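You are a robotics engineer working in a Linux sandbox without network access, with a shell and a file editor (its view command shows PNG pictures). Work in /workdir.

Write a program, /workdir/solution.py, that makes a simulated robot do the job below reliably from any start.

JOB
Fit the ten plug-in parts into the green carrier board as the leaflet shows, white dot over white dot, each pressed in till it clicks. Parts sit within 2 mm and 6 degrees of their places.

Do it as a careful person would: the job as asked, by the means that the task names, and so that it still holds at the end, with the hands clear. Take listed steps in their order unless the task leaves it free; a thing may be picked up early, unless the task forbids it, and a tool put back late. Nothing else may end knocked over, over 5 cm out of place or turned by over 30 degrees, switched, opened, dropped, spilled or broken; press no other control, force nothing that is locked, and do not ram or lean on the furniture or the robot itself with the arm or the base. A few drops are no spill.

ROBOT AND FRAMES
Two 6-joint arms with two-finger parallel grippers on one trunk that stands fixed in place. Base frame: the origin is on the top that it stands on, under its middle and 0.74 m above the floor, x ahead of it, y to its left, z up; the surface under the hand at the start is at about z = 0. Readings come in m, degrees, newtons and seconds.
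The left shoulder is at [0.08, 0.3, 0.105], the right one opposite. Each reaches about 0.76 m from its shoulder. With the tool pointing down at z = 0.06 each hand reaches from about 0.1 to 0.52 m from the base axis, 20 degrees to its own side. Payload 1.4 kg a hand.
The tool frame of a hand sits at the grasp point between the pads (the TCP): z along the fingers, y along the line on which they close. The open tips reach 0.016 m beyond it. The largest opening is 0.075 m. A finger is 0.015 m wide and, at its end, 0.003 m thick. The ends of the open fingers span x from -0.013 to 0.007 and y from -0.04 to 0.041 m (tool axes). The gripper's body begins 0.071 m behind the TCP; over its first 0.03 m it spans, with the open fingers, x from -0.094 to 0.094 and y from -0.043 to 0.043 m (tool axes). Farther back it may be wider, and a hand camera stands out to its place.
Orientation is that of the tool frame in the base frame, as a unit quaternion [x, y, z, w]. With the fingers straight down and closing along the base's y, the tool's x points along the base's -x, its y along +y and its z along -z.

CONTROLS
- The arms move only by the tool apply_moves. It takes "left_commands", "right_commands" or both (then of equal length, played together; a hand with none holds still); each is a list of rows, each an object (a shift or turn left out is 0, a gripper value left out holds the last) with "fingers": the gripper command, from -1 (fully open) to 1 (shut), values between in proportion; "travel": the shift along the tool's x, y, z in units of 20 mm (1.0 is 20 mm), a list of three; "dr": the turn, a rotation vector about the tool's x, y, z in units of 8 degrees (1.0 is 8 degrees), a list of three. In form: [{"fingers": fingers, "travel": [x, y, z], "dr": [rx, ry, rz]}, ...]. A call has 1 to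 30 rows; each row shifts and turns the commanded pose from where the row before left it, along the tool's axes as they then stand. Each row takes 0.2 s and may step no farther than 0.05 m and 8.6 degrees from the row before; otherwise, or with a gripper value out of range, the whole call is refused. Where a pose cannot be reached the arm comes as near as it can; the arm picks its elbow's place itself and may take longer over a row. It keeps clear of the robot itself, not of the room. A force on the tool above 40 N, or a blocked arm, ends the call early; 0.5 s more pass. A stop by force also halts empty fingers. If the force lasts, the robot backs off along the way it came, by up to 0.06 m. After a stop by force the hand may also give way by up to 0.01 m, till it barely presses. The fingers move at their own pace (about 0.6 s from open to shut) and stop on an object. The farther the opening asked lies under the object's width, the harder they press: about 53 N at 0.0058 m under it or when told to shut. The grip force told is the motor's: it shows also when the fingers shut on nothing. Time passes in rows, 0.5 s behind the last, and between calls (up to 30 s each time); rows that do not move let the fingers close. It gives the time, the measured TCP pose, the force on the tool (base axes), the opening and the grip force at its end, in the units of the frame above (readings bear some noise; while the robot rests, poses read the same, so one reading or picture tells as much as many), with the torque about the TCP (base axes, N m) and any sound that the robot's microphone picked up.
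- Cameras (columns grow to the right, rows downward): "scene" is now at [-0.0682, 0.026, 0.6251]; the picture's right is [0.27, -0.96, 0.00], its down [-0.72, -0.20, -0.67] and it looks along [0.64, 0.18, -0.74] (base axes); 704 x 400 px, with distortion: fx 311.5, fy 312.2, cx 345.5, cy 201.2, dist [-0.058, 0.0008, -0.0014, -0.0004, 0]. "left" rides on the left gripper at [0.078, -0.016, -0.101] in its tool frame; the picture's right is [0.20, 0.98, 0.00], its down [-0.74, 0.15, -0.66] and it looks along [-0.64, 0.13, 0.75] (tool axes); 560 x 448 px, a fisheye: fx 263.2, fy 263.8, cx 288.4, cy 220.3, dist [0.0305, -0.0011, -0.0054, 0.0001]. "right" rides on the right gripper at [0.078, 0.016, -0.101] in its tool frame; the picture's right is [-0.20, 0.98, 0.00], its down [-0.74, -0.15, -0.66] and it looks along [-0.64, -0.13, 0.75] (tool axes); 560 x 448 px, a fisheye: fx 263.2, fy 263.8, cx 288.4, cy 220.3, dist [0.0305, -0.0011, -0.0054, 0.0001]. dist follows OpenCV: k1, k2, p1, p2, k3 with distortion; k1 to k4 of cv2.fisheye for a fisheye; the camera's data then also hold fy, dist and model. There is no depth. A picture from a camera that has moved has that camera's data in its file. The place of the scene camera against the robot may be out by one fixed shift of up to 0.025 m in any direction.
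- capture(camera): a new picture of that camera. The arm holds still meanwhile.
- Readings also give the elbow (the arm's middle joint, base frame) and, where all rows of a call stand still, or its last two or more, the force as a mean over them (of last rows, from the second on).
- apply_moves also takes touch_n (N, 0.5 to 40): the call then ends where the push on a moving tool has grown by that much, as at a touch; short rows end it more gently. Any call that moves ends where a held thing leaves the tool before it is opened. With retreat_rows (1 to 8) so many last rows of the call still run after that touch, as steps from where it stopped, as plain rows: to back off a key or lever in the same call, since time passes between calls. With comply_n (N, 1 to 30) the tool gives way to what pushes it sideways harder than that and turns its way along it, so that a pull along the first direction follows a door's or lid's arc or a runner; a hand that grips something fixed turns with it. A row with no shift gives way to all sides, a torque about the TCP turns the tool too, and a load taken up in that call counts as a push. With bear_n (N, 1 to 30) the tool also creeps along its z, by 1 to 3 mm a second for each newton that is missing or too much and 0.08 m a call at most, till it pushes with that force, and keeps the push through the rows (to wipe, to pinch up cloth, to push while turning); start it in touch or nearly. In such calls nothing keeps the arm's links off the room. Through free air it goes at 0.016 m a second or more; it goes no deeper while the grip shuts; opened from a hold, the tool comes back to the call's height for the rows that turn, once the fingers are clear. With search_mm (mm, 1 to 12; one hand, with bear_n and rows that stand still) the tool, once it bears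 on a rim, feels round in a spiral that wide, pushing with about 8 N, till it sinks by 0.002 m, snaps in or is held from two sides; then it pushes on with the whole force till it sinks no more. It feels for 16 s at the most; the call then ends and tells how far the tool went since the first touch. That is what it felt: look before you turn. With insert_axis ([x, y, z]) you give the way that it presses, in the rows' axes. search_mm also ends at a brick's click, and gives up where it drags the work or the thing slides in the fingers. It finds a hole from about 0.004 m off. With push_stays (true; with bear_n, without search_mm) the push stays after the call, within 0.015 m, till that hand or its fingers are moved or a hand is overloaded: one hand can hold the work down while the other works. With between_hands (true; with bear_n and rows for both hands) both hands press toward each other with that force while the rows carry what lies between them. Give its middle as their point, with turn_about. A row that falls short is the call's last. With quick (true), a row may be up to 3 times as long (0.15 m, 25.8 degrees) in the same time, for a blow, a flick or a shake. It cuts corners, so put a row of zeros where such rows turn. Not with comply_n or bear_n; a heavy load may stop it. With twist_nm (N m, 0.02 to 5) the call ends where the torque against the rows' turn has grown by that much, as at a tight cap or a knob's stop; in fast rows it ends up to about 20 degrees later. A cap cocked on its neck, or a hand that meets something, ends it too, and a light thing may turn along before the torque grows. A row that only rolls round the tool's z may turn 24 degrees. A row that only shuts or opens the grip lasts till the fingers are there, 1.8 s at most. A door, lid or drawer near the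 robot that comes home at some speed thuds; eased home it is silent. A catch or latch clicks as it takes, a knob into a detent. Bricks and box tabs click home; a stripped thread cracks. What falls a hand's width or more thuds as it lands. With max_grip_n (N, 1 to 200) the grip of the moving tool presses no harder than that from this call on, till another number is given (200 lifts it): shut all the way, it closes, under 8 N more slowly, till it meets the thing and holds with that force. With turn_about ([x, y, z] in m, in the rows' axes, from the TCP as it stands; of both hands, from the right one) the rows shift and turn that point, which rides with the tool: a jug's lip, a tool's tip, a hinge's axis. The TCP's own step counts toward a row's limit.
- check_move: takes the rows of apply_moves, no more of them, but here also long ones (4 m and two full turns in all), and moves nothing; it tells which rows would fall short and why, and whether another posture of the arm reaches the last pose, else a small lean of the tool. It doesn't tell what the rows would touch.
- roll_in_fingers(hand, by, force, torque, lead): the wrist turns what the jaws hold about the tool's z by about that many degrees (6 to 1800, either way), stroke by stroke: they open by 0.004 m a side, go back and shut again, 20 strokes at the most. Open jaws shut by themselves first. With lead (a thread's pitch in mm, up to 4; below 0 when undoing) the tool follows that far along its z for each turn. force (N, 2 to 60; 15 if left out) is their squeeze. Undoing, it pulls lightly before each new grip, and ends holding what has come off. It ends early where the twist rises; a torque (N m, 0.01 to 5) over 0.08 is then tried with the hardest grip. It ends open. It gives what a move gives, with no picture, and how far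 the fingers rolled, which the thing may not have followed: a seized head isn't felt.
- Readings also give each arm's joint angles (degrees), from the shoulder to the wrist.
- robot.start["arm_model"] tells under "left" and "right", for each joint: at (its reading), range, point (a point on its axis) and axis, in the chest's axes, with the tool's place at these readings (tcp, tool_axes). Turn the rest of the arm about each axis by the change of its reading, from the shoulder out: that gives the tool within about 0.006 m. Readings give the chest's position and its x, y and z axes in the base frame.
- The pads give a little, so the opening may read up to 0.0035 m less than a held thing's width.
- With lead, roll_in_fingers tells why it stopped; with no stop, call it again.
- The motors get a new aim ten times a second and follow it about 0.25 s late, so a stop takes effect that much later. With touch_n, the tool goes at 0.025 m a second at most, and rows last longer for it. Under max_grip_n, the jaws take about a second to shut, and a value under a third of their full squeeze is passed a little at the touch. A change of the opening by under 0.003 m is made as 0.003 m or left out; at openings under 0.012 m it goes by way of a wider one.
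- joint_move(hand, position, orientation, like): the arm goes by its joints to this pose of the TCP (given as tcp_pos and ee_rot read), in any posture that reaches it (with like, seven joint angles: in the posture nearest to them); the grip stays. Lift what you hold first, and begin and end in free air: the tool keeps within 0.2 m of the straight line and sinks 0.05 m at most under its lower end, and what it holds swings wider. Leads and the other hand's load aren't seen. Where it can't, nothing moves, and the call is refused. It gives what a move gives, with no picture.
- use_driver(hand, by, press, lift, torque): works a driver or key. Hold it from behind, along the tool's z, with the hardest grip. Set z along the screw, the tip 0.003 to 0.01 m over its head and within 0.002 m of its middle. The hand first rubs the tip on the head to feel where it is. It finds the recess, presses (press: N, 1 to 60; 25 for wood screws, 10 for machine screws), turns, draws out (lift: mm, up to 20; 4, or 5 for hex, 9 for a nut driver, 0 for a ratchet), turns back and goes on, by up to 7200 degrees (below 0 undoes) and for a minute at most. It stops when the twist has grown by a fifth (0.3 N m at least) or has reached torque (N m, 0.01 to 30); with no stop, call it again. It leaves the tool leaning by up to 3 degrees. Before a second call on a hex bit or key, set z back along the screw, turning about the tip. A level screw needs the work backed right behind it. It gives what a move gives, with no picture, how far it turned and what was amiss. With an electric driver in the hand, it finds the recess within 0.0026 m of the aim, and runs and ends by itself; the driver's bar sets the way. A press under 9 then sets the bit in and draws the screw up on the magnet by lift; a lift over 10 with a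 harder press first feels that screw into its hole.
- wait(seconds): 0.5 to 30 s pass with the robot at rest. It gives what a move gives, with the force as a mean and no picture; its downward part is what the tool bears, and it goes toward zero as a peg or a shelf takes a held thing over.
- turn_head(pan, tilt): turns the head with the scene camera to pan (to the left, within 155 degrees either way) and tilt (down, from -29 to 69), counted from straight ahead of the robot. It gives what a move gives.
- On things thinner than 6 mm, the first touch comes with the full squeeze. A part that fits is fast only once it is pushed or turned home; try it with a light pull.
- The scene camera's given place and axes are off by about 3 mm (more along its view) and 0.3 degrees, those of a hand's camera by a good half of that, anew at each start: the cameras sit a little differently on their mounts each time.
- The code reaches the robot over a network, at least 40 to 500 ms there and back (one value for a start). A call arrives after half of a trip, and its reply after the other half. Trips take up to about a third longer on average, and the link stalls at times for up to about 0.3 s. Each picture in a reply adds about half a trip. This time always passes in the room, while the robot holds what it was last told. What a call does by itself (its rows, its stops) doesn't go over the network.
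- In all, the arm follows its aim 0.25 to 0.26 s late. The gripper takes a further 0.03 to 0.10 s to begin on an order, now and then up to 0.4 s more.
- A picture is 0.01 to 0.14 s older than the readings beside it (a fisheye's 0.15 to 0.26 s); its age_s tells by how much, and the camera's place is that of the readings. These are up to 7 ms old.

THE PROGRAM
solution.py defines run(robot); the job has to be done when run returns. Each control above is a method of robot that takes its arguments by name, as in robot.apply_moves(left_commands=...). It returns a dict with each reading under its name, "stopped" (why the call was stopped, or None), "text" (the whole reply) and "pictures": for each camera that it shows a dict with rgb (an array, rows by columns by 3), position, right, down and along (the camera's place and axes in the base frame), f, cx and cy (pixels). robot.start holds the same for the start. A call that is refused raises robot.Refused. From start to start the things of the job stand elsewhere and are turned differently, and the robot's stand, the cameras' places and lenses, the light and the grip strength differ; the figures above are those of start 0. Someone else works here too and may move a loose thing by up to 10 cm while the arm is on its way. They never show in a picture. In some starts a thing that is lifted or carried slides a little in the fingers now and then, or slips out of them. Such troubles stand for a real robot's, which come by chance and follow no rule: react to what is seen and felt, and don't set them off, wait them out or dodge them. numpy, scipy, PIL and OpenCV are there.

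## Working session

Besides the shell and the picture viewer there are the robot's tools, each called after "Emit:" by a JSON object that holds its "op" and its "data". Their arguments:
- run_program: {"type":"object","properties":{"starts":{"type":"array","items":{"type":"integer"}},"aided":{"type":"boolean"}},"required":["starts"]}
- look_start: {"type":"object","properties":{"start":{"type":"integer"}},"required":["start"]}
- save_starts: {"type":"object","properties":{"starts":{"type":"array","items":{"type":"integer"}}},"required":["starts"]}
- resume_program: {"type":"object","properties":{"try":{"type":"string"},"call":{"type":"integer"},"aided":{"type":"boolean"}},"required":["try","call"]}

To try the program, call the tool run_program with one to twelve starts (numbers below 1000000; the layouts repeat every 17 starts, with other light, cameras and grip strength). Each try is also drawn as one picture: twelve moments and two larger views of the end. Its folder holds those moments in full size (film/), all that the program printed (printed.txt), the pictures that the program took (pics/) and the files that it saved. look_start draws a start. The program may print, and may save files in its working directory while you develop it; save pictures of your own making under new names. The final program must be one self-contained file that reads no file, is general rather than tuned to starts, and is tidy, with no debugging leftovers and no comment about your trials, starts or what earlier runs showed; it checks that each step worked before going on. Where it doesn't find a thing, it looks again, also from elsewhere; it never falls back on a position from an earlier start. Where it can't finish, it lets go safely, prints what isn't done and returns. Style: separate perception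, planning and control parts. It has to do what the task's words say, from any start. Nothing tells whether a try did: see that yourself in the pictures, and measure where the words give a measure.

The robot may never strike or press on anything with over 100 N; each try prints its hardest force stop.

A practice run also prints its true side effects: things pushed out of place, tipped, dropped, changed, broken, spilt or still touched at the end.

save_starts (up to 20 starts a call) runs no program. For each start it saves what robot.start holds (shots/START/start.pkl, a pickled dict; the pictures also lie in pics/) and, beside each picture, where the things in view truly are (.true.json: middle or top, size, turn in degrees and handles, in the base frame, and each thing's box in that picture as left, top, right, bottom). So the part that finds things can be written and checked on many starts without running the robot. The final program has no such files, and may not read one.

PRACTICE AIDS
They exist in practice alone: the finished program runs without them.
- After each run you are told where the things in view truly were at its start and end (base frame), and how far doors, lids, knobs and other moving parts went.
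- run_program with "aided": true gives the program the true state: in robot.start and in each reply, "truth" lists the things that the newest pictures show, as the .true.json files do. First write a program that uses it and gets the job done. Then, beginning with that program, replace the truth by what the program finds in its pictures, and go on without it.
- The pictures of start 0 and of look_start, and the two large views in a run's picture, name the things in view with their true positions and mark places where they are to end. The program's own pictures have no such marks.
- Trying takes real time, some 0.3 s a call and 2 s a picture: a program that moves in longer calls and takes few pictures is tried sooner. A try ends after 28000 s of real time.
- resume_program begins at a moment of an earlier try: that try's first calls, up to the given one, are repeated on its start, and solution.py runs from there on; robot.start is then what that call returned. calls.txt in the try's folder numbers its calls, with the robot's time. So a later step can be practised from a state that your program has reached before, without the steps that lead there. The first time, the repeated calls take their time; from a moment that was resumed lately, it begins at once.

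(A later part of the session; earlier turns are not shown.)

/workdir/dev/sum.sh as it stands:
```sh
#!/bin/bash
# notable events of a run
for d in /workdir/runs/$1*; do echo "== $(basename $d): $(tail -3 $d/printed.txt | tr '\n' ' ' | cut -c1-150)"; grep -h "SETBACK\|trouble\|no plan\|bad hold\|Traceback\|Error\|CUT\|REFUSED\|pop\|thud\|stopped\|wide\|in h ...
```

```bash
cd /workdir; W=170 N=30 bash dev/sum.sh 043 | head -150
```

```text
== 043_start221: All ten parts are fitted. {'SETBACK': 6, ' miss ': 2, 'DROPPED': 6} real 1074 waiting 508 cpu 236 MB 400 calls 871 sim 1578.7 
[315 507s] trouble: dropped on purpose
[318 510s] SETBACK dropped on purpose
[400 713s] trouble: dropped on purpose
[403 716s] SETBACK dropped on purpose
[427 756s] trouble: dropped on purpose
[430 759s] SETBACK dropped on purpose
[567 1016s] trouble: dropped on purpose
[570 1019s] SETBACK dropped on purpose
[726 1292s] trouble: dropped on purpose
[729 1295s] SETBACK dropped on purpose
[784 1432s] trouble: dropped on purpose
[787 1435s] SETBACK dropped on purpose
== 043_start222: All ten parts are fitted. {'SETBACK': 9, ' miss ': 5, '40 N': 6, 'DROPPED': 6} real 1216 waiting 599 cpu 256 MB 313 calls 1031 sim 1973.0 
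[434 779s] trouble: dropped on purpose
[437 782s] SETBACK dropped on purpose
[505 947s] trouble: dropped on purpose
[508 950s] SETBACK dropped on purpose
[535 1026s] SETBACK there is no way to take the part
[586 1153s] SETBACK there is no way to take the part
[646 1272s] trouble: dropped on purpose
[649 1275s] SETBACK dropped on purpose
[727 1419s] trouble: dropped on purpose
[730 1423s] SETBACK dropped on purpose
[892 1705s] trouble: dropped on purpose
[895 1708s] SETBACK dropped on purpose
[920 1750s] trouble: dropped on purpose
[923 1753s] SETBACK dropped on purpose
[943 1805s] trouble: the fingers don't get down to the part
[944 1806s] call right 1 {} [381.6 105.1 27.5] w 40.90 right hand out of reach, approached as far as the arm can: row 1 (row 1: the arm can't take that pose from this pos
[948 1810s] SETBACK the fingers don't get down to the part
== 043_start224: All ten parts are fitted. {'SETBACK': 12, ' miss ': 1, 'DROPPED': 6} real 1493 waiting 664 cpu 423 MB 398 calls 1124 sim 2264.8 
[403 705s] trouble: dropped on purpose
[406 708s] SETBACK dropped on purpose
[449 873s] trouble: the fingers haven't closed on the part as planned
[452 876s] SETBACK the fingers haven't closed on the part as planned
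[509 1031s] trouble: dropped on purpose
[512 1034s] SETBACK dropped on purpose
[540 1113s] SETBACK there is no way to take the part
[575 1194s] call right 30 {} [ 177.9 -139.7 62.7] w 16.50 right hand out of reach, approached as far as the arm can: row 24 (row 24: the arm would meet the robot's body; 
[575 1194s] trouble: a pose is out of reach
[584 1203s] SETBACK a pose is out of reach
[608 1245s] trouble: dropped on purpose
[611 1248s] SETBACK dropped on purpose
[761 1518s] trouble: dropped on purpose
[764 1521s] SETBACK dropped on purpose
[903 1768s] trouble: dropped on purpose
[906 1771s] SETBACK dropped on purpose
[932 1852s] trouble: the fingers haven't closed on the part as planned
[935 1855s] SETBACK the fingers haven't closed on the part as planned
[959 1936s] trouble: the fingers haven't closed on the part as planned
[962 1939s] SETBACK the fingers haven't closed on the part as planned
[1016 2066s] trouble: dropped on purpose
[1019 2069s] SETBACK dropped on purpose
[1048 2139s] SETBACK there is no way to take the part
== 043_start227: All ten parts are fitted. {'SETBACK': 8, 'left the tool': 3, ' miss ': 1, 'DROPPED': 6} real 1392 waiting 664 cpu 349 MB 399 calls 1137 sim 2226.7 
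[351 623s] trouble: dropped on purpose
[354 626s] SETBACK dropped on purpose
[405 724s] trouble: dropped on purpose
[408 727s] SETBACK dropped on purpose
[437 798s] SETBACK there is no way to take the part
[582 1131s] trouble: dropped on purpose
[585 1134s] SETBACK dropped on purpose
[742 1480s] trouble: dropped on purpose
[745 1483s] SETBACK dropped on purpose
[787 1572s] call right 30 {} [ 319.4 -197.7 76.9] w 0.00 stopped in row 13 (right hand): the held thing left the tool; the commanded pose is now the measured one
[787 1572s] trouble: stopped in row 13 (right hand): the held thing left the tool; the commanded pose is now the measured one
[791 1575s] SETBACK stopped in row 13 (right hand): the held thing left the tool; the commanded pose is now the measured one
[940 1817s] trouble: dropped on purpose
[943 1820s] SETBACK dropped on purpose
[1052 2076s] trouble: dropped on purpose
[1055 2079s] SETBACK dropped on purpose
== 043_start229: All ten parts are fitted. {'SETBACK': 15, ' miss ': 3, '40 N': 2, 'DROPPED': 6} real 1908 waiting 878 cpu 651 MB 408 calls 1494 sim 3184.6 
[54 118s] trouble: the plug sinks in, but doesn't click as it is held
[63 128s] SETBACK the plug sinks in, but doesn't click as it is held
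[90 191s] SETBACK there is no way to take the part
[120 269s] SETBACK there is no way to take the part
[175 347s] trouble: the fingers don't get down to the part
[178 350s] SETBACK the fingers don't get down to the part
[486 810s] trouble: dropped on purpose
[489 813s] SETBACK dropped on purpose
[665 1286s] trouble: dropped on purpose
[668 1289s] SETBACK dropped on purpose
[786 1605s] trouble: dropped on purpose
[789 1608s] SETBACK dropped on purpose
[893 1776s] SETBACK the part isn't where it was seen
[1017 2139s] trouble: the fingers don't get down to the part
[1020 2141s] SETBACK the fingers don't get down to the part
[1038 2186s] trouble: the fingers don't get down to the part
[1041 2188s] SETBACK the fingers don't get down to the part
[1101 2280s] trouble: dropped on purpose
[1104 2284s] SETBACK dropped on purpose
[1135 2415s] bad hold the arm can't get down to the part
[1137 2422s] bad hold the arm can't get down to the part
[1145 2442s] trouble: the fingers haven't closed on the part as planned
[1148 2444s] SETBACK the fingers haven't closed on the part as planned
[1286 2724s] trouble: dropped on purpose
[1289 2727s] SETBACK dropped on purpose
[1325 2866s] trouble: the fingers haven't closed on the part as planned
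[1328 2868s] SETBACK the fingers haven't closed on the part as planned
[1403 3026s] trouble: dropped on purpose
[1406 3028s] SETBACK dropped on purpose
== 043_start230: All ten parts are fitted. {'SETBACK': 8, 'left the tool': 3, ' miss ': 5, 'DROPPED': 5} real 1121 waiting 569 cpu 220 MB 399 calls 916 sim 1878.4 
[202 420s] SETBACK the part isn't where it was seen
[418 784s] trouble: dropped on purpose
[421 788s] SETBACK dropped on purpose
[475 910s] trouble: dropped on purpose
[478 914s] SETBACK dropped on purpose
[508 1010s] SETBACK there is no way to take the part
[577 1164s] trouble: dropped on purpose
[580 1168s] SETBACK dropped on purpose
[700 1474s] call left 30 {} [234.2 -54. 89.6] w 0.00 stopped in row 11 (left hand): the held thing left the tool; the commanded pose is now the measured one
[700 1474s] trouble: stopped in row 11 (left hand): the held thing left the tool; the commanded pose is now the measured one
[704 1478s] SETBACK stopped in row 11 (left hand): the held thing left the tool; the commanded pose is now the measured one
[825 1709s] trouble: dropped on purpose
[828 1712s] SETBACK dropped on purpose
[851 1757s] trouble: dropped on purpose
[854 1761s] SETBACK dropped on purpose
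== 043_start231: All ten parts are fitted. {'SETBACK': 8, 'left the tool': 3, ' miss ': 2, '40 N': 7, 'DROPPED': 5} real 1165 waiting 597 cpu 240 MB 315 calls 986 sim 
[410 800s] trouble: dropped on purpose
[413 804s] SETBACK dropped on purpose
[470 914s] trouble: dropped on purpose
[473 917s] SETBACK dropped on purpose
[497 964s] trouble: dropped on purpose
[500 967s] SETBACK dropped on purpose
[617 1232s] trouble: dropped on purpose
[620 1236s] SETBACK dropped on purpose
[765 1553s] trouble: dropped on purpose
[768 1556s] SETBACK dropped on purpose
[814 1657s] call right 30 {} [ 430.2 -190.8 76.6] w 0.00 stopped in row 9 (right hand): the held thing left the tool; the commanded pose is now the measured one
[814 1657s] trouble: stopped in row 9 (right hand): the held thing left the tool; the commanded pose is now the measured one
[818 1661s] SETBACK stopped in row 9 (right hand): the held thing left the tool; the commanded pose is now the measured one
[847 1734s] SETBACK there is no way to take the part
[868 1784s] SETBACK there is no way to take the part
== 043_start236: All ten parts are fitted. {'SETBACK': 8, ' miss ': 3, '40 N': 5, 'DROPPED': 6} real 1337 waiting 668 cpu 298 MB 399 calls 1103 sim 2267.7 
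[445 823s] trouble: dropped on purpose
[448 826s] SETBACK dropped on purpose
[510 1013s] call right 30 {} [ 175.4 -143.2 61.3] w 16.40 right hand out of reach, approached as far as the arm can: row 17 (row 17: the arm would meet the robot's body; 
[510 1013s] trouble: a pose is out of reach
[519 1024s] SETBACK a pose is out of reach
[528 1052s] SETBACK the part isn't where it was seen
[592 1179s] trouble: dropped on purpose
[595 1182s] SETBACK dropped on purpose
[660 1340s] trouble: dropped on purpose
[663 1343s] SETBACK dropped on purpose
[802 1643s] trouble: dropped on purpose
[805 1646s] SETBACK dropped on purpose
[965 2003s] trouble: dropped on purpose
[968 2006s] SETBACK dropped on purpose
[1022 2123s] trouble: dropped on purpose
```

```bash
cd /workdir; cat src/0_head.py src/a_geometry.py src/a_kinematics.py src/b_solids.py src/b_things.py
```

```text
"""Fits the ten plug-in parts into the green carrier board."""

import itertools
import re
from collections import Counter, namedtuple
from contextlib import suppress
from functools import cached_property, lru_cache, partial

import cv2
import numpy as np
from scipy import sparse
from scipy.optimize import least_squares
from scipy.spatial import ConvexHull
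from scipy.spatial.transform import Rotation
# =============================================================================
# GEOMETRY
# =============================================================================

rad, deg, inv, norm = np.radians, np.degrees, np.linalg.inv, np.linalg.norm
MM = 0.001
X, Y, Z = range(3)
UP = np.array([0.0, 0.0, 1.0])


def frame(rotation=np.eye(3), at=(0, 0, 0)):
    pose = np.eye(4)
    pose[:3, :3], pose[:3, 3] = rotation, at
    return pose


def shift(x, y, z):
    return frame(at=(x, y, z))


def spin(axis, angle, at=(0, 0, 0)):
    """A frame turned about one of the axes; many frames for many angles."""
    pose = np.zeros(np.shape(angle) + (4, 4))
    i, j = (axis + 1) % 3, (axis + 2) % 3
    pose[..., axis, axis] = pose[..., 3, 3] = 1
    pose[..., i, i] = pose[..., j, j] = np.cos(angle)
    pose[..., j, i], pose[..., i, j], pose[..., :3, 3] = np.sin(angle), -np.sin(angle), at
    return pose


def place_of(pose):
    return pose[..., :3, 3]


def carry(pose, points):
    """Points taken from a frame into its parent; one set of them for each of many frames."""
    offset = place_of(pose) if pose.ndim == 2 else place_of(pose)[..., None, :]
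    return np.asarray(points, float) @ np.swapaxes(pose[..., :3, :3], -1, -2) + offset


def nudge(pose, twist):
    """The pose after a shift and a turn in its own axes."""
    return pose @ frame(cv2.Rodrigues(np.asarray(twist[3:], float))[0], twist[:3])


def twist_between(a, b):
    step = inv(a) @ b
    return np.concatenate([place_of(step), Rotation.from_matrix(step[..., :3, :3]).as_rotvec()], -1)


def blend(a, b, share):
    return nudge(a, twist_between(a, b) * share)


def gap_between(a, b):
    """The distance and the angle between two poses."""
    twist = twist_between(a, b)
    return norm(twist[:3]), norm(twist[3:])


def raised(pose, height):
    return shift(0, 0, height) @ pose


def along_sight(pose, eye, plane):
    """A pose moved along the line from an eye, till its origin lies in a frame's x-y plane."""
    sight = place_of(pose) - eye
    return shift(*sight * -place_of(inv(plane) @ pose)[Z] / (plane[:3, Z] @ sight)) @ pose


def heading(pose):
    return np.arctan2(pose[1, 0], pose[0, 0])


def unit(vector):
    return np.asarray(vector, float) / norm(vector)


def span(a, b, spacing):
    return np.linspace(a, b, 2 + int(norm(np.subtract(a, b)) / spacing))
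# =============================================================================
# MODELS: the arms
# =============================================================================

SIDES = {"left": -1, "right": 1}
JOINT_LIMITS = rad([[-148, 173], [-88, 118], [2, 175], [-88, 88], [2, 178], [-118, 118]])
UPPER_ARM, FOREARM, ELBOW_BEND = 0.264, np.hypot(0.06, 0.245), np.arctan2(0.06, 0.245)
WRIST_TO_TCP = np.array([0.044, 0.0, 0.1663])
TIP = 0.0163              # how far the fingertips reach beyond the TCP
FULL_OPENING = 0.075
WRIST_SAG = rad([0, 0, 0, 0.77, 0, 0])   # how far the wrist gives under a hand that is held out level


def tool_at(at, yaw, pitch=0.0):
    """Fingers down, the camera on the side away from yaw; a pitch above 0 lowers the camera."""
    return spin(Z, yaw, at) @ spin(Y, np.pi - pitch)


def pitch_of(tool):
    return np.arctan2(-tool[..., Z, X], -tool[..., Z, Z])


class Arm:
    """One arm's kinematics. 'Read' poses are those that the robot reckons, 'true' ones are calibrated."""

    def __init__(self, name):
        self.name, self.side = name, SIDES[name]
        self.foot = np.array([0.06, -0.3 * self.side, 0.105])
        right = unit([-self.side * 0.203, 0.979, 0])
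        along = unit(np.cross(right, np.cross([-0.643, -self.side * 0.133, 0.754], right)))
        self.mount = frame(np.array([right, np.cross(along, right), along]).T, (0.078, self.side * 0.016, -0.101))
        self.base_error, self.joint_errors, self.tool_error = np.eye(4), np.zeros(6), np.eye(4)

    def links(self, joints):
        """The frames of the shoulder, the elbow, the two wrist joints and the tool."""
        q = np.moveaxis(joints, -1, 0)
        shoulder = spin(Z, self.side * q[0], self.foot) @ spin(Y, q[1], (0.02, 0, 0))
        elbow = shoulder @ spin(Y, q[2], (0, 0, UPPER_ARM))
        wrist = elbow @ spin(Y, q[3], (-0.06, 0, 0.245))
        roll = wrist @ spin(X, self.side * (q[4] - np.pi / 2), (0, 0, 0.074)) @ spin(Z, self.side * q[5])
        return shoulder, elbow, wrist, roll, roll @ shift(*WRIST_TO_TCP)

    def read_pose(self, joints):
        return self.links(joints)[-1]

    def _misreading(self, joints):
        return self.joint_errors + WRIST_SAG * np.sin(joints[..., 1:4].sum(-1, keepdims=True))

    def true_links(self, joints):
        *links, tool = self.links(joints + self._misreading(joints))
        return [self.base_error @ link for link in (*links, tool @ self.tool_error)]

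    def true_pose(self, joints):
        return self.true_links(joints)[-1]

    def read_joints(self, pose):
        """The joint angles for a read pose, whatever their limits; NaN where it is too far."""
        x, y, z = np.moveaxis(place_of(pose) - pose[..., :3, :3] @ WRIST_TO_TCP - self.foot, -1, 0)
        yaw = np.arctan2(y, x)
        turn = spin(Z, -yaw) @ pose
        pitch = np.arctan2(turn[..., X, Z], turn[..., Z, Z]) % (2 * np.pi)
        out, up = np.hypot(x, y) - 0.02 - 0.074 * np.sin(pitch), z - 0.074 * np.cos(pitch)
        cosine = (out ** 2 + up ** 2 - UPPER_ARM ** 2 - FOREARM ** 2) / (2 * UPPER_ARM * FOREARM)
        bend = np.arccos(np.where(np.abs(cosine) < 0.97, cosine, np.nan))
        shoulder = np.arctan2(out, up) - np.arctan2(FOREARM * np.sin(bend), UPPER_ARM + FOREARM * cosine)
        return np.stack([self.side * yaw, shoulder, bend + ELBOW_BEND, pitch - shoulder - bend - ELBOW_BEND,
                         np.pi / 2 - self.side * np.arcsin(np.clip(turn[..., Y, Z], -1, 1)),
                         self.side * np.arctan2(turn[..., Y, X], turn[..., Y, Y])], -1)

    def joints_for(self, pose):
        """The joint readings at which the tool truly has this pose."""
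        joints = self.read_joints(inv(self.base_error) @ pose @ inv(self.tool_error))
        return joints - self._misreading(joints - self.joint_errors)

    def posture(self, swing, reach, height, roll=0.0):
        """Joint angles with the fingers about down, at some reach from the arm's foot."""
        joints = self.read_joints(tool_at((self.foot[X] + reach, self.foot[Y], height), 0))
        return within_limits(joints + (swing, 0, 0, 0, 0, roll))


def limit_margin(joints):
    return np.nan_to_num(np.minimum(joints - JOINT_LIMITS[:, 0], JOINT_LIMITS[:, 1] - joints).min(-1), nan=-1.0)


def within_limits(joints, margin=rad(2)):
    return np.clip(joints, JOINT_LIMITS[:, 0] + margin, JOINT_LIMITS[:, 1] - margin)
# =============================================================================
# MODELS: the shapes of the board, the parts and the fingers (sizes in mm)
# =============================================================================

class Solid:
    """A convex body given by its planes, perhaps with a convex hollow that is open at the top."""

    def __init__(self, planes, faces, low, high):
        self.planes, self.faces = np.asarray(planes, float), np.asarray(faces, np.int16)
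        self.low, self.high = np.asarray(low, float), np.asarray(high, float)
        self.hollow = None

    def pull_in(self, points):
        """Points of the box round the body, moved toward its upright axis till they are on the body."""
        axis = (self.low + self.high) / 2 * (1, 1, 0) + points * (0, 0, 1)
        walls = self.planes[self.planes[:, Z] == 0]
        excess = ((points - axis) @ walls[:, :3].T / (walls[:, 3] - axis @ walls[:, :3].T)).max(1, initial=1)
        return axis + (points - axis) / excess[:, None]


def facing(normal):
    """Which of the six sides a normal points to, and that side's direction."""
    side = int(np.argmax(np.r_[normal, np.negative(normal)]))
    return side, np.vstack([np.eye(3), -np.eye(3)])[side]


class Model:
    """Solids whose faces have an expected colour, relative to that of the table."""

    def __init__(self):
        self.solids, self.tags, self._looks = [], {}, []

    def _face(self, name, material, side, normal):
        """The number of a face. Faces of one name, material and side share their colour."""
        if (name, material, side) not in self.tags:
            self.tags[name, material, side] = len(self._looks)
            self._looks.append((*MATERIALS[material], normal))
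        return self.tags[name, material, side]

    def colours(self, up):
        """The faces' colours under a light from above, which is given in the model's axes."""
        top, side, normal = self.looks
        return side + (top - side) * np.maximum(normal @ up, 0)[:, None]

    def _prism(self, name, material, normals, offsets, z, low, high):
        planes = [(*n, 0, d * MM) for n, d in zip(normals, offsets)] + [(0, 0, 1, z[1] * MM), (0, 0, -1, -z[0] * MM)]
        printed = z[1] - z[0] < 0.3
        faces = [self._face(name, material, *facing(UP if printed else plane[:3])) for plane in planes]
        return Solid(planes, faces, np.r_[low, z[0]] * MM, np.r_[high, z[1]] * MM)

    def _block(self, name, material, at, size, z):
        low, high = np.subtract(at, np.divide(size, 2)), np.add(at, np.divide(size, 2))
        return self._prism(name, material, [(1, 0), (-1, 0), (0, 1), (0, -1)],
                           [high[0], -low[0], high[1], -low[1]], z, low, high)

    def _disc(self, name, material, at, radius, z):
        count = 20 if radius > 4 else 10
        angles = np.arange(count) * 2 * np.pi / count
        normals = np.c_[np.cos(angles), np.sin(angles)]
        offsets = normals @ at + radius * (1 - 1.6 / count ** 2)
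        return self._prism(name, material, normals, offsets, z, np.subtract(at, radius), np.add(at, radius))

    def _shape(self, name, material, at, size, z):
        return (self._block if np.ndim(size) else self._disc)(name, material, at, size, z)

    def add(self, name, material, at, size, z):
        """A block (size: length and width) or an upright cylinder (size: radius) between two heights."""
        self.solids.append(self._shape(name, material, at, size, z))
        return self

    def hollow(self, name, lining, floor, at, size, bottom):
        """Hollows out the last solid from its top down to the given height."""
        outer = self.solids[-1]
        outer.hollow = self._shape(name, lining, at, size, (bottom, outer.high[2] / MM + 0.01))
        outer.hollow.faces[-1] = self._face(name, floor, "floor", UP)

    def add_hull(self, name, material, corners):
        corners = np.asarray(corners, float) * MM
        planes = np.unique(ConvexHull(corners).equations.round(7), axis=0) * (1, 1, 1, -1)
        faces = [self._face(name, material, *facing(plane[:3])) for plane in planes]
        self.solids.append(Solid(planes, faces, corners.min(0), corners.max(0)))
        return self

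    def done(self):
        grid = np.array(list(itertools.product((0, 0.25, 0.5, 0.75, 1), (0, 0.25, 0.5, 0.75, 1), (0, 1))))
        self.probes = np.array([s.low + grid * (s.high - s.low) for s in self.solids])
        self.points = np.vstack([solid.pull_in(probes) for solid, probes in zip(self.solids, self.probes)])
        self.looks = np.array(self._looks).transpose(1, 0, 2)
        self.low, self.high = self.probes.min((0, 1)), self.probes.max((0, 1))
        self.middle, self.outline = (self.low + self.high) / 2, self.low + grid * (self.high - self.low)
        return self
# Colours of a material's upward and sideways faces, as multiples of the table's colour.
MATERIALS = {
    "green": ((0.22, 0.62, 0.42), (0.15, 0.40, 0.28)),
    "grey": ((0.62, 0.70, 0.95), (0.40, 0.45, 0.60)),
    "white": ((1.20, 1.33, 1.65), (0.75, 0.82, 0.98)),
    "print": ((0.75, 1.00, 1.10), (0.75, 1.00, 1.10)),
    "lining": ((0.50, 0.55, 0.65), (0.50, 0.55, 0.65)),
    "dark": ((0.15, 0.17, 0.20), (0.13, 0.14, 0.16)),
    "black": ((0.25, 0.28, 0.36), (0.15, 0.17, 0.21)),
    "red": ((0.92, 0.25, 0.30), (0.60, 0.15, 0.18)),
    "blue": ((0.32, 0.62, 1.35), (0.12, 0.25, 0.65)),
    "navy": ((0.18, 0.40, 1.10), (0.10, 0.22, 0.60)),
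    "purple": ((0.65, 0.32, 1.10), (0.40, 0.18, 0.70)),
    "yellow": ((1.15, 1.05, 0.20), (0.75, 0.65, 0.10)),
    "orange": ((1.25, 0.72, 0.25), (0.85, 0.45, 0.14)),
    "teal": ((0.25, 0.95, 1.00), (0.12, 0.55, 0.55)),
    "metal": ((0.90, 1.00, 1.25), (0.65, 0.70, 0.82)),
    "fin gaps": ((0.45, 0.50, 0.60), (0.65, 0.70, 0.82)),
    "shadow": ((0.30, 0.30, 0.30), (0.30, 0.30, 0.30)),
    "can on black": ((0.90, 1.00, 1.25), (0.22, 0.25, 0.30)),
    "can on yellow": ((0.90, 1.00, 1.25), (0.85, 0.75, 0.15)),
    "copper": ((0.70, 0.35, 0.18), (0.55, 0.26, 0.12)),
    "finger": ((0.27, 0.30, 0.38), (0.27, 0.30, 0.38)),
}

BOARD_HEIGHT = 0.018      # top of the green board over the table
SOCKET_HEIGHT = 5.7
SOCKET_WALL = 2.2

# Plug-in modules: length and width. Each has a long header at -x, a short one and the dot at +x.
MODULES = {"driver": (28, 24), "regulator": (34, 22), "processor": (56, 26), "sensor": (22, 18), "radio": (38, 20)}

# The board's places in the order of the leaflet: part, middle, field colour, label width.
# The board's x runs to the right along its rows, its y from the buzzer's row to the drivers'.
Place = namedtuple("Place", "kind at colour label")
PLACES = [Place(*place) for place in (
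    ("driver", (-71.8, 44.8), "red", 24), ("driver", (-25.8, 44.8), "red", 24), ("driver", (20.1, 44.8), "red", 24),
    ("regulator", (69.0, 44.8), "blue", 31),
    ("processor", (-57.9, -1.0), "black", 32),
    ("sensor", (8.15, -1.0), "purple", 20.5),
    ("radio", (64.1, -1.0), "yellow", 16),
    ("relay", (-58.0, -44.95), "orange", 17), ("fuse", (0.1, -44.95), "teal", 13), ("buzzer", (58.1, -44.95), "black", 21))]


def seat_on_board(place):
    return shift(*np.multiply(PLACES[place].at, MM), 0)


@lru_cache(None)
def board_model():
    model = Model()
    model.sockets = [[] for _ in PLACES]
    model.add("plate", "grey", (0, 0), (237, 170.5), (-BOARD_HEIGHT / MM, -11))
    model.add("board", "green", (0, 0), (203.7, 141), (-1.6, 0))

    def socket(name, at, size, floor):
        model.add(name, "white", at, np.add(size, SOCKET_WALL * (1 + np.ndim(size))), (0, SOCKET_HEIGHT))
        model.hollow(name, "lining", floor, at, size, 0.3)
        model.sockets[name[0]].append(model.solids[-1])

    for index, (kind, (x, y), colour, label) in enumerate(PLACES):
        if kind in MODULES:
            length, width = MODULES[kind]
            field, end = (length + 8.8, width + 8.8), length / 2 - 2.5
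            socket((index, "long"), (x - end, y), (5.3, width + 0.25), "dark")
            socket((index, "short"), (x + end, y + 3), (5.3, width - 5.75), "dark")
            model.add((index, "dot"), "white", (x + end, y - width / 2 + 1.27), 2.43, (0, 0.1))
        else:
            field, size = {"relay": ((29, 23), (20.2, 14.2)), "fuse": ((29, 18), (20.2, 9.2)),
                           "buzzer": ((27, 27), 9.3)}[kind]
            socket((index, "socket"), (x, y), size, colour)
        model.add("outline", "white", (x, y), np.add(field, 1), (0, 0.03))
        model.add(index, colour, (x, y), field, (0, 0.06))
        model.add("label", "print", (x, y - field[1] / 2 - 3.4), (label, 3.7), (0, 0.03))
    return model.done()


# ---- The parts. Each has its origin under the middle of its plug, and the board's axes once it is seated.

HEADER_HEIGHT, PCB_TOP = 8.5, 10.1
PLUGS = {"relay": (24, 18, 25), "fuse": (22, 10, 20), "buzzer": (18, 18, 17)}
PCB_COLOURS = {"driver": "red", "regulator": "navy", "processor": "black", "sensor": "purple", "radio": "yellow"}

# What stands on each module: material, middle, size or radius, height over the PCB.
COMPONENTS = {
    "driver": [("fin gaps", (0, 0.1), (15.2, 15), 2.1)] + [("metal", (3.45 * i, 0.1), (1.4, 15), 10.8) for i in range(-2, 3)],
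    "regulator": [("black", (-4.7, 0.5), (11.2, 11.2), 6.5), ("metal", (5.9, 4.8), 3.7, 9.8),
                  ("metal", (5.9, -4.7), 3.7, 9.8)],
    "processor": [("can on black", (-2.9, -0.1), (22.1, 18.1), 3.9), ("metal", (15.6, -9.6), (8, 6), 3),
                  ("black", (15.2, 3.5), (7.5, 7), 2)],
    "sensor": [("white", (0, 0), (9.8, 13.7), 7.8)],
    "radio": [("can on yellow", (-5.05, 0), (13.8, 13.8), 3.25), ("copper", (7.8, 0.3), 2.9, 9)],
}


@lru_cache(None)
def part_model(kind):
    model = Model()
    if kind == "buzzer":
        return model.add("body", "black", (0, 0), 8.95, (0, 17)).add("hole", "metal", (0, 0), 1.4, (17, 17.1)).done()
    if kind in PLUGS:
        length, width, height = PLUGS[kind]
        plug, body, size = ("black", "orange", (19.7, 13.8)) if kind == "relay" else ("teal", "teal", (19.8, 8.6))
        model.add("plug", plug, (0, 0), size, (0, 7)).add("body", body, (0, 0), (length, width), (7, height))
        if kind == "fuse":
            model.add("print", "print", (0, 0), (14.5, 4.6), (height, height + 0.1))
        return model.done()
    length, width = MODULES[kind]
    model.add("long", "black", (2.5 - length / 2, 0), (5, width - 0.4), (0, HEADER_HEIGHT))
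    model.add("short", "black", (length / 2 - 2.5, 3), (5, width - 6.4), (0, HEADER_HEIGHT))
    model.add("pcb", PCB_COLOURS[kind], (0, 0), (length, width), (HEADER_HEIGHT, PCB_TOP))
    model.add("dot", "white", (length / 2 - 3, 3 - width / 2), 2.5, (PCB_TOP, PCB_TOP + 0.15))
    for index, (material, at, size, height) in enumerate(COMPONENTS[kind]):
        model.add(index if kind != "driver" else index > 0, material, at, size, (PCB_TOP, PCB_TOP + height))
    if kind == "sensor":
        top = PCB_TOP + COMPONENTS[kind][0][3]
        model.add("arrow", "dark", (0, -1.95), (2, 6), (top, top + 0.1))
        model.add_hull("arrow", "dark", [(x, y, z) for x, y in ((-3.3, 0.35), (3.3, 0.35), (0, 5.35)) for z in (top, top + 0.1)])
    return model.done()


@lru_cache(None)
def shadow_model(kind):
    return Model().add("shadow", "shadow", (0, 0), np.subtract(MODULES[kind], (10, 1)), (0, 0.05)).done()


def shadows(kind, pose):
    """The shadow under a module that stands, with its pose in the module's frame."""
    return [(shadow_model(kind), np.eye(4))] if kind in MODULES and pose[Z, Z] > 0.97 else []


# How many ways round a part fits its socket.
SYMMETRY = {**dict.fromkeys(MODULES, 1), "relay": 2, "fuse": 2, "buzzer": 12}

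# Grips from above: the direction of closing, width, height of the fingertips, whether they leave the socket free.
TOP_GRIPS = {
    "driver": [(0, 15.2, 14, True), (90, 15, 14, True)],
    "sensor": [(0, 9.8, 13, True), (90, 13.7, 13, True)],
    "regulator": [(0, 34, 4, False), (90, 22, 5, True)],
    "processor": [(0, 56, 4, False), (90, 26, 5, True)],
    "radio": [(0, 38, 4, False), (90, 20, 5, True)],
    "relay": [(0, 24, 13, True), (90, 18, 13, True)],
    "fuse": [(0, 22, 11.5, True), (90, 10, 11.5, True)],
    "buzzer": [(angle, 17.5, 11, True) for angle in range(0, 180, 30)],
}

# Grips for a part that lies: the axis of closing, width, where the pads go.
SIDE_GRIPS = {
    **{kind: [(X, length, (0, 1, 6.5)), (Y, width, (0, 0, 8))] for kind, (length, width) in MODULES.items()},
    "relay": [(X, 24, (0, 0, 15)), (Y, 18, (0, 0, 15)), (Z, 25, (0, 0, 12.5))],
    "fuse": [(X, 22, (0, 0, 13)), (Y, 10, (0, 0, 13)), (Z, 20, (0, 0, 10))],
    "buzzer": [(X, 18, (0, 0, 8.5)), (Y, 18, (0, 0, 8.5)), (Z, 17, (0, 0, 8.5))],
}


@lru_cache(None)
def part_boxes(kind):
    """One or two boxes round a part: the lower and upper corners of each."""
    model = part_model(kind)
    tall = model.points[model.points[:, Z] > (PCB_TOP + 1) * MM]
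    return [(model.low, (*model.high[:2], PCB_TOP * MM)), ((*tall.min(0)[:2], 0), tall.max(0))][kind in PLUGS:]


def on_table(model, pose):
    """A part that is turned like this, with its middle over the origin and its lowest point on the table."""
    return shift(*-carry(pose, model.middle)[:2], -carry(pose, model.points)[:, Z].min()) @ pose


@lru_cache(None)
def resting_faces(kind):
    """The poses of a part that stands, lies on a side, stands on an end or is upside down."""
    return [on_table(part_model(kind), turn) for turn in [np.eye(4), *spin(X, rad([90, -90])), *spin(Y, rad([90, -90])), spin(X, np.pi)]]


@lru_cache(None)
def any_tilts(kind):
    """Poses of a part on the table with each of 26 directions upward."""
    ups = [unit(up) for up in itertools.product((0, 1, -1), repeat=3) if any(up)]
    turns = [spin(Y, -np.arccos(up[Z])) @ spin(Z, -np.arctan2(up[Y], up[X])) for up in ups]
    return [on_table(part_model(kind), turn) for turn in turns]


# ---- The gripper, in the tool's frame. A finger's sections: z, back, inner and outer front, inner and outer face.

FINGER_SECTIONS = [(15.7, -4.5, 5.0, 7.1, 0.17, 2.15), (-11.3, -31.9, 12.4, 6.3, 0.7, 7.6), (-50, -56, 20.5, 7, 4.6, 24)]
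FINGER_ROOT = [(-26, -42, 14, 6, 3, 13), (-48, -60, 20, 11, 3, 27), (-75, -70, 22, 20, 2, 27)]


def add_fingers(model, sections, opening):
    rings = [[(back, inner, z), (back, outer, z), (front, inner, z), (corner, outer, z)]
             for z, back, front, corner, inner, outer in sections]
    for side in (-1, 1):
        for upper, lower in zip(rings, rings[1:]):
            model.add_hull(side, "finger", (np.array(upper + lower) + (0, opening / 2, 0)) * (1, side, 1))
    return model


@lru_cache(64)
def finger_model(opening):
    return add_fingers(Model(), FINGER_SECTIONS, opening).done()


@lru_cache(64)
def gripper_bulk(opening):
    """A generous shape round the gripper behind its fingertips."""
    model = add_fingers(Model(), FINGER_ROOT, opening)
    return model.add("body", "finger", (-36, 0), (116, 100), (-200, -63)).done()
```

```bash
cd /workdir; ls runs/043_start229; cat dev/debug.py; cat dev/x_plugs.py; for d in runs/043_*; do echo == $d; grep "in hand" $d/log.txt | grep -i "buz" | cut -c1-170 | tail -3; done
```

```text
calls.txt
film
film.png
log.pkl
log.txt
pics
printed.txt
solution.py

# ---------------- development only
import os, pickle, time as _time, traceback
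np.set_printoptions(precision=3, suppress=True, linewidth=200)
_SC = np.r_[[1000] * 3, [57.296] * 3]
_NAMES = {'motor driver module':'driver','regulator module':'regulator','processor module':'processor','motion sensor module':'sensor','radio module':'radio','power relay':'relay','fuse cartridge':'fuse','round buzzer':'buzzer'}
class _D: most = 1100; n = 0; t = 0; log = []; truth = []; t0 = _time.time(); moves = []; wait = 0
class _Proxy:
    def __init__(s, r): s.r = r; s.start = r.start; s.Refused = r.Refused
    def __getattr__(s, name):
        def f(**kw):
            t = _time.time()
            if _D.n > _D.most: raise SystemError('too many calls')
            try: out = getattr(s.r, name)(**kw)
            finally: _D.n += 1; _D.wait += _time.time() - t
            _D.t = out.get('time', _D.t); _D.last = out
            if out.get('truth'): _D.truth = out['truth']
            return out
        return f
def _f(x):
    if isinstance(x, list): return str(x)
    if isinstance(x, np.ndarray):
        if x.shape == (4, 4): return f"{(x[:3,3]*1000).round(1)} y{deg(heading(x)):.1f}"
        if x.shape == (6,) and np.abs(x).max() < 0.2: return str((x * _SC).round(1))
        if x.shape == (3,): return str((x * 1000).round(1))
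        return str(x.round(2))
    if isinstance(x, (float, np.floating)): return f"{x:.2f}"
    return str(x)
_LOG = open('log.txt', 'w')
def note(*a): print(f"[{_D.n} {_D.t:.0f}s]", *map(_f, a), file=_LOG, flush=True)
def keep(hand, view):
    d = {k: v for k, v in _D.last['pictures'][hand.name].items() if k != 'rgb'}
    _D.log.append(dict(n=_D.n, h=hand.name, data=d, camera=view.camera, tool=hand.pose, joints=hand.joints.copy(), opening=hand.opening, mount=hand.arm.mount.copy(), truth=_D.truth, seated=set(_D.job.world.seated), wboard=_D.job.world.board, tag='view'))
def said(hand, rows, options):
    r = hand.reply
    extra = [l for l in r['text'].split('\n') if not l.startswith(('left_', 'right_', 'time', 'chest', 'head', 'left joints', 'right joints', 'truth', 'stops so far'))]
    if options or r['stopped'] or any(extra): note('   call', hand.name, len(rows), {k: v for k, v in options.items() if k != 'insert_axis'}, place_of(hand.pose), 'F', r[hand.name + '_wrist_force'], 'w', r[hand.name + '_width'] * 1000, ' | '.join(extra)[:400])
def went(hand, path): _D.moves.append(dict(n=_D.n, h=hand.name, path=np.array(path), end=hand.joints.copy(), aim=hand.arm.read_joints(hand.aim), known=hand.aim_known))
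def _true(kind, at):
    c = [t for t in _D.truth if _NAMES.get(t['name']) == kind]
    return min(c, key=lambda t: norm(np.subtract(t['centre'], at)), default=None)
def _vs(kind, pose):
    m = carry(pose, part_model(kind).middle); t = _true(kind, m)
    if t is None: return ''
    per = 360 / SYMMETRY[kind] if t['tilt'] < 45 else 360
    yaw = deg(heading(pose)) if pose[2, 2] > 0.7 else deg(np.arctan2(pose[0, 2], -pose[1, 2]))
    return f"| vs truth {((m - t['centre']) * 1000).round(0)} yaw {(yaw - t['yaw'] + per / 2) % per - per / 2:.0f} tilt {deg(np.arccos(np.clip(pose[2,2],-1,1))):.0f}/{t['tilt']}"
def listed(job, view):
    if not view.picture.fisheye: note('scene', [(p.kind[:4] + '?' * max(2 - p.certainty, 0), (p.middle[:2] * 1000).round().tolist()) for p in job.world.loose])
def identified(job, blob, best, exactly):
    if best.kind is None: return note('   blob unexplained', blob.middle)
    if exactly or blob.view.picture.fisheye:
        note('   seen' + ' exactly' * exactly, best.kind, best.score, best.pose, 'whole' * bool(blob.whole), [(s.kind[:3], round(float(s.score), 3), round(deg(heading(s.pose)))) for s in blob.results] if exactly else '', _vs(best.kind, best.pose))
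    if exactly: _D.log[-1].update(tag='look', kind=best.kind, pose=best.pose, score=best.score)
def planned(job, part, step):
    if step is None:
        _D.log.append(dict(n=_D.n, h='plan', board=job.world.board, leaflet=job.world.leaflet, seated=set(job.world.seated), loose=[(p.kind, p.pose, p.certainty, p is part, set(p.bad_grasps)) for p in job.world.loose], arms={n: (h.arm.joint_errors, h.arm.tool_error, h.arm.mount, h.arm.base_error) for n, h in job.hands.items()}))
        return note('   no plan')
    note('   plan', step.hand, f'{step.number}.{step.variant}', 'w', step.hold.width * 1000, 'pitch', round(deg(pitch_of(step.grasp))), 'cant', round(deg(step.grasp[2, 1])), 'final' if step.final else _f(step.target) + f' up {step.target[2,:3].round()}')
def grasped(job, hand, part, step, off): note('   grasped w', hand.opening * 1000, 'N', hand.reply[hand.name + '_gripper_force'], 'off', off)
def in_hand(grip, fit):
    hand, part = grip.hand, grip.part
    if fit is None:
        _D.held = f"same {grip.imprint.last}"
        if not any(f.name == 'look_at_socket' for f in traceback.extract_stack()): note('   in hand', _D.held, _vs(part.kind, grip.pose))
        return _D.log[-1].update(tag='held', kind=part.kind, pose=grip.pose, score=grip.imprint.last[0])
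    if grip.imprint: note('   MOVED?', getattr(grip.imprint, 'last', None), getattr(fit_held, 'all', None))
    if fit.pose is None:
        _D.log[-1].update(tag='lost', kind=part.kind, pose=grip.pose, score=0)
        return note('   in hand: none, w', hand.opening * 1000, _vs(part.kind, grip.pose))
    _D.held = f"p {fit.agreement:.2f} {(place_of(fit.pose) - place_of(grip.held)).round(4) * 1000}"
    if not any(f.name == 'look_at_socket' for f in traceback.extract_stack()): note('   in hand', _D.held, _vs(part.kind, hand.pose @ fit.pose))
    _D.log[-1].update(tag='held', kind=part.kind, pose=hand.pose @ fit.pose, score=fit.agreement)
def at_socket(job, grip, board, seat):
    note('   socket b', board.agreement, twist_between(job.world.board, board.pose)[:3], _D.held, 'OFF', (twist_between(seat, grip.pose) * _SC).round(1).tolist())
    _D.log[-1].update(tag='socket', board=board.pose, seat=seat)
def poised(hand, lateral, dz, wrong): _D.poise.append((lateral[[0, 2]] * 1000).round(1).tolist() + [round(dz * 1000)])
_D.poise = []
def landed(job, hand, seat, held, aimed):
    note('   LANDED aimed', aimed * 1000, 'by readings', twist_between(seat, hand.pose @ held), 'F', hand.reply[hand.name + '_wrist_force'], len(_D.poise), _D.poise[0], _D.poise[-1]); _D.poise = []
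def run(robot):
    _D.truth = robot.start.get('truth', [])
    _D.job = Job(_Proxy(robot))
    try: _D.job.run()
    except SystemError as e: print('CUT', e)
    finally:
        pickle.dump(dict(log=_D.log, moves=_D.moves), open('log.pkl', 'wb'))
        _LOG.close(); text = open('log.txt').read()
        print({k: text.count(k) for k in ('SETBACK', 'left the tool', ' miss ', '40 N', 'DROPPED', 'FAILED') if k in text})
        print('real', round(_time.time() - _D.t0), 'waiting', round(_D.wait), 'cpu', round(_time.process_time()), 'MB', __import__('resource').getrusage(0).ru_maxrss // 1024, 'calls', _D.n, 'sim', _D.t)

def strayed(job, views, kind, pose):
    note('   STRAY', len(views), 'views', kind, pose, '' if pose is None else _vs(kind, pose))
    _D.log.append(dict(n=_D.n, h='stray', kind=kind, pose=pose, board=job.world.board, seated=set(job.world.seated), cameras=[v.camera for v in views]))

def told(e): return e if isinstance(e, Setback) else 'FAILED ' + ''.join(traceback.format_exception(e))
class suppress(suppress):
    def __exit__(s, t, e, tb):
        if isinstance(e, Exception) and not isinstance(e, (Setback, SystemError)): note(told(e))
        return super().__exit__(t, e, tb)
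_bring = Job.bring
def _dropping(self, grip, target):
    hand, part = grip.hand, grip.part
    if not hasattr(self, 'rng'):
        s = self.robot.start
        self.rng = np.random.default_rng(int(abs(s['left_tcp_pos'][0]) * 1e4 + abs(s['right_tcp_pos'][2]) * 1e4 * 7) + _SEED)
        self.todo = {7: ['board', 'table', 'board'], 8: [['board'], ['table']][self.rng.integers(2)], 9: ['table', 'board']}
        note('DROPS', list(self.todo.items()))
    rng, final = self.rng, target[Z, 3] > 0.017 and target[Z, Z] > 0.9
    left = self.todo.get(len(self.world.seated)); how = left.pop() if final and left else None
    if how is None: return _bring(self, grip, target)
    if how == 'socket':
        _bring(self, grip, target)
        hand.glide(shift(*rng.uniform(-0.004, 0.004, 2), 0.015) @ grip.tool_for(target))
    else:
        if how == 'board':
            at = carry(self.world.board, (rng.uniform(-0.11, 0.11), rng.uniform(-0.08, 0.08), 0.055))
            qs = hand.arm.joints_for(np.array([tool_at(at + (0, 0, 0.016), y, rad(rng.choice([-35, 0, 45, 60]))) for y in rng.uniform(-3.14, 3.14, 60)]))
        else:
            qs = hand.arm.joints_for(np.array([tool_at((*place_of(hand.pose)[:2] + rng.uniform(-0.03, 0.03, 2), 0.075), y, rad(rng.choice([-60, -45, 60, 70]))) for y in rng.uniform(-3.14, 3.14, 90)]))
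        qs = qs[limit_margin(qs) > rad(3)]
        if not len(qs): return _bring(self, grip, target)
        c = self.room(hand, part).clearance(qs, 0.04); ok = np.flatnonzero((c.things > 0.015) & (c.robot > 0.03) & (c.table > 0.02))
        if not len(ok): return _bring(self, grip, target)
        hand.follow(self.way(hand, qs[ok[0]], grip=grip))
    hand.set_opening(hand.opening + 0.02); hand.rise(0.02); hand.close(); hand.view()
    t = _true(part.kind, place_of(hand.pose)); note('DROPPED', part.kind, how, t and (t['centre'], t['tilt']))
    raise Setback('dropped on purpose')
Job.bring = _dropping
_SEED, _COUNT, _D.most = 3, 4, 2200
== runs/043_start221
== runs/043_start222
== runs/043_start224
== runs/043_start227
== runs/043_start229
== runs/043_start230
== runs/043_start231
== runs/043_start236
```

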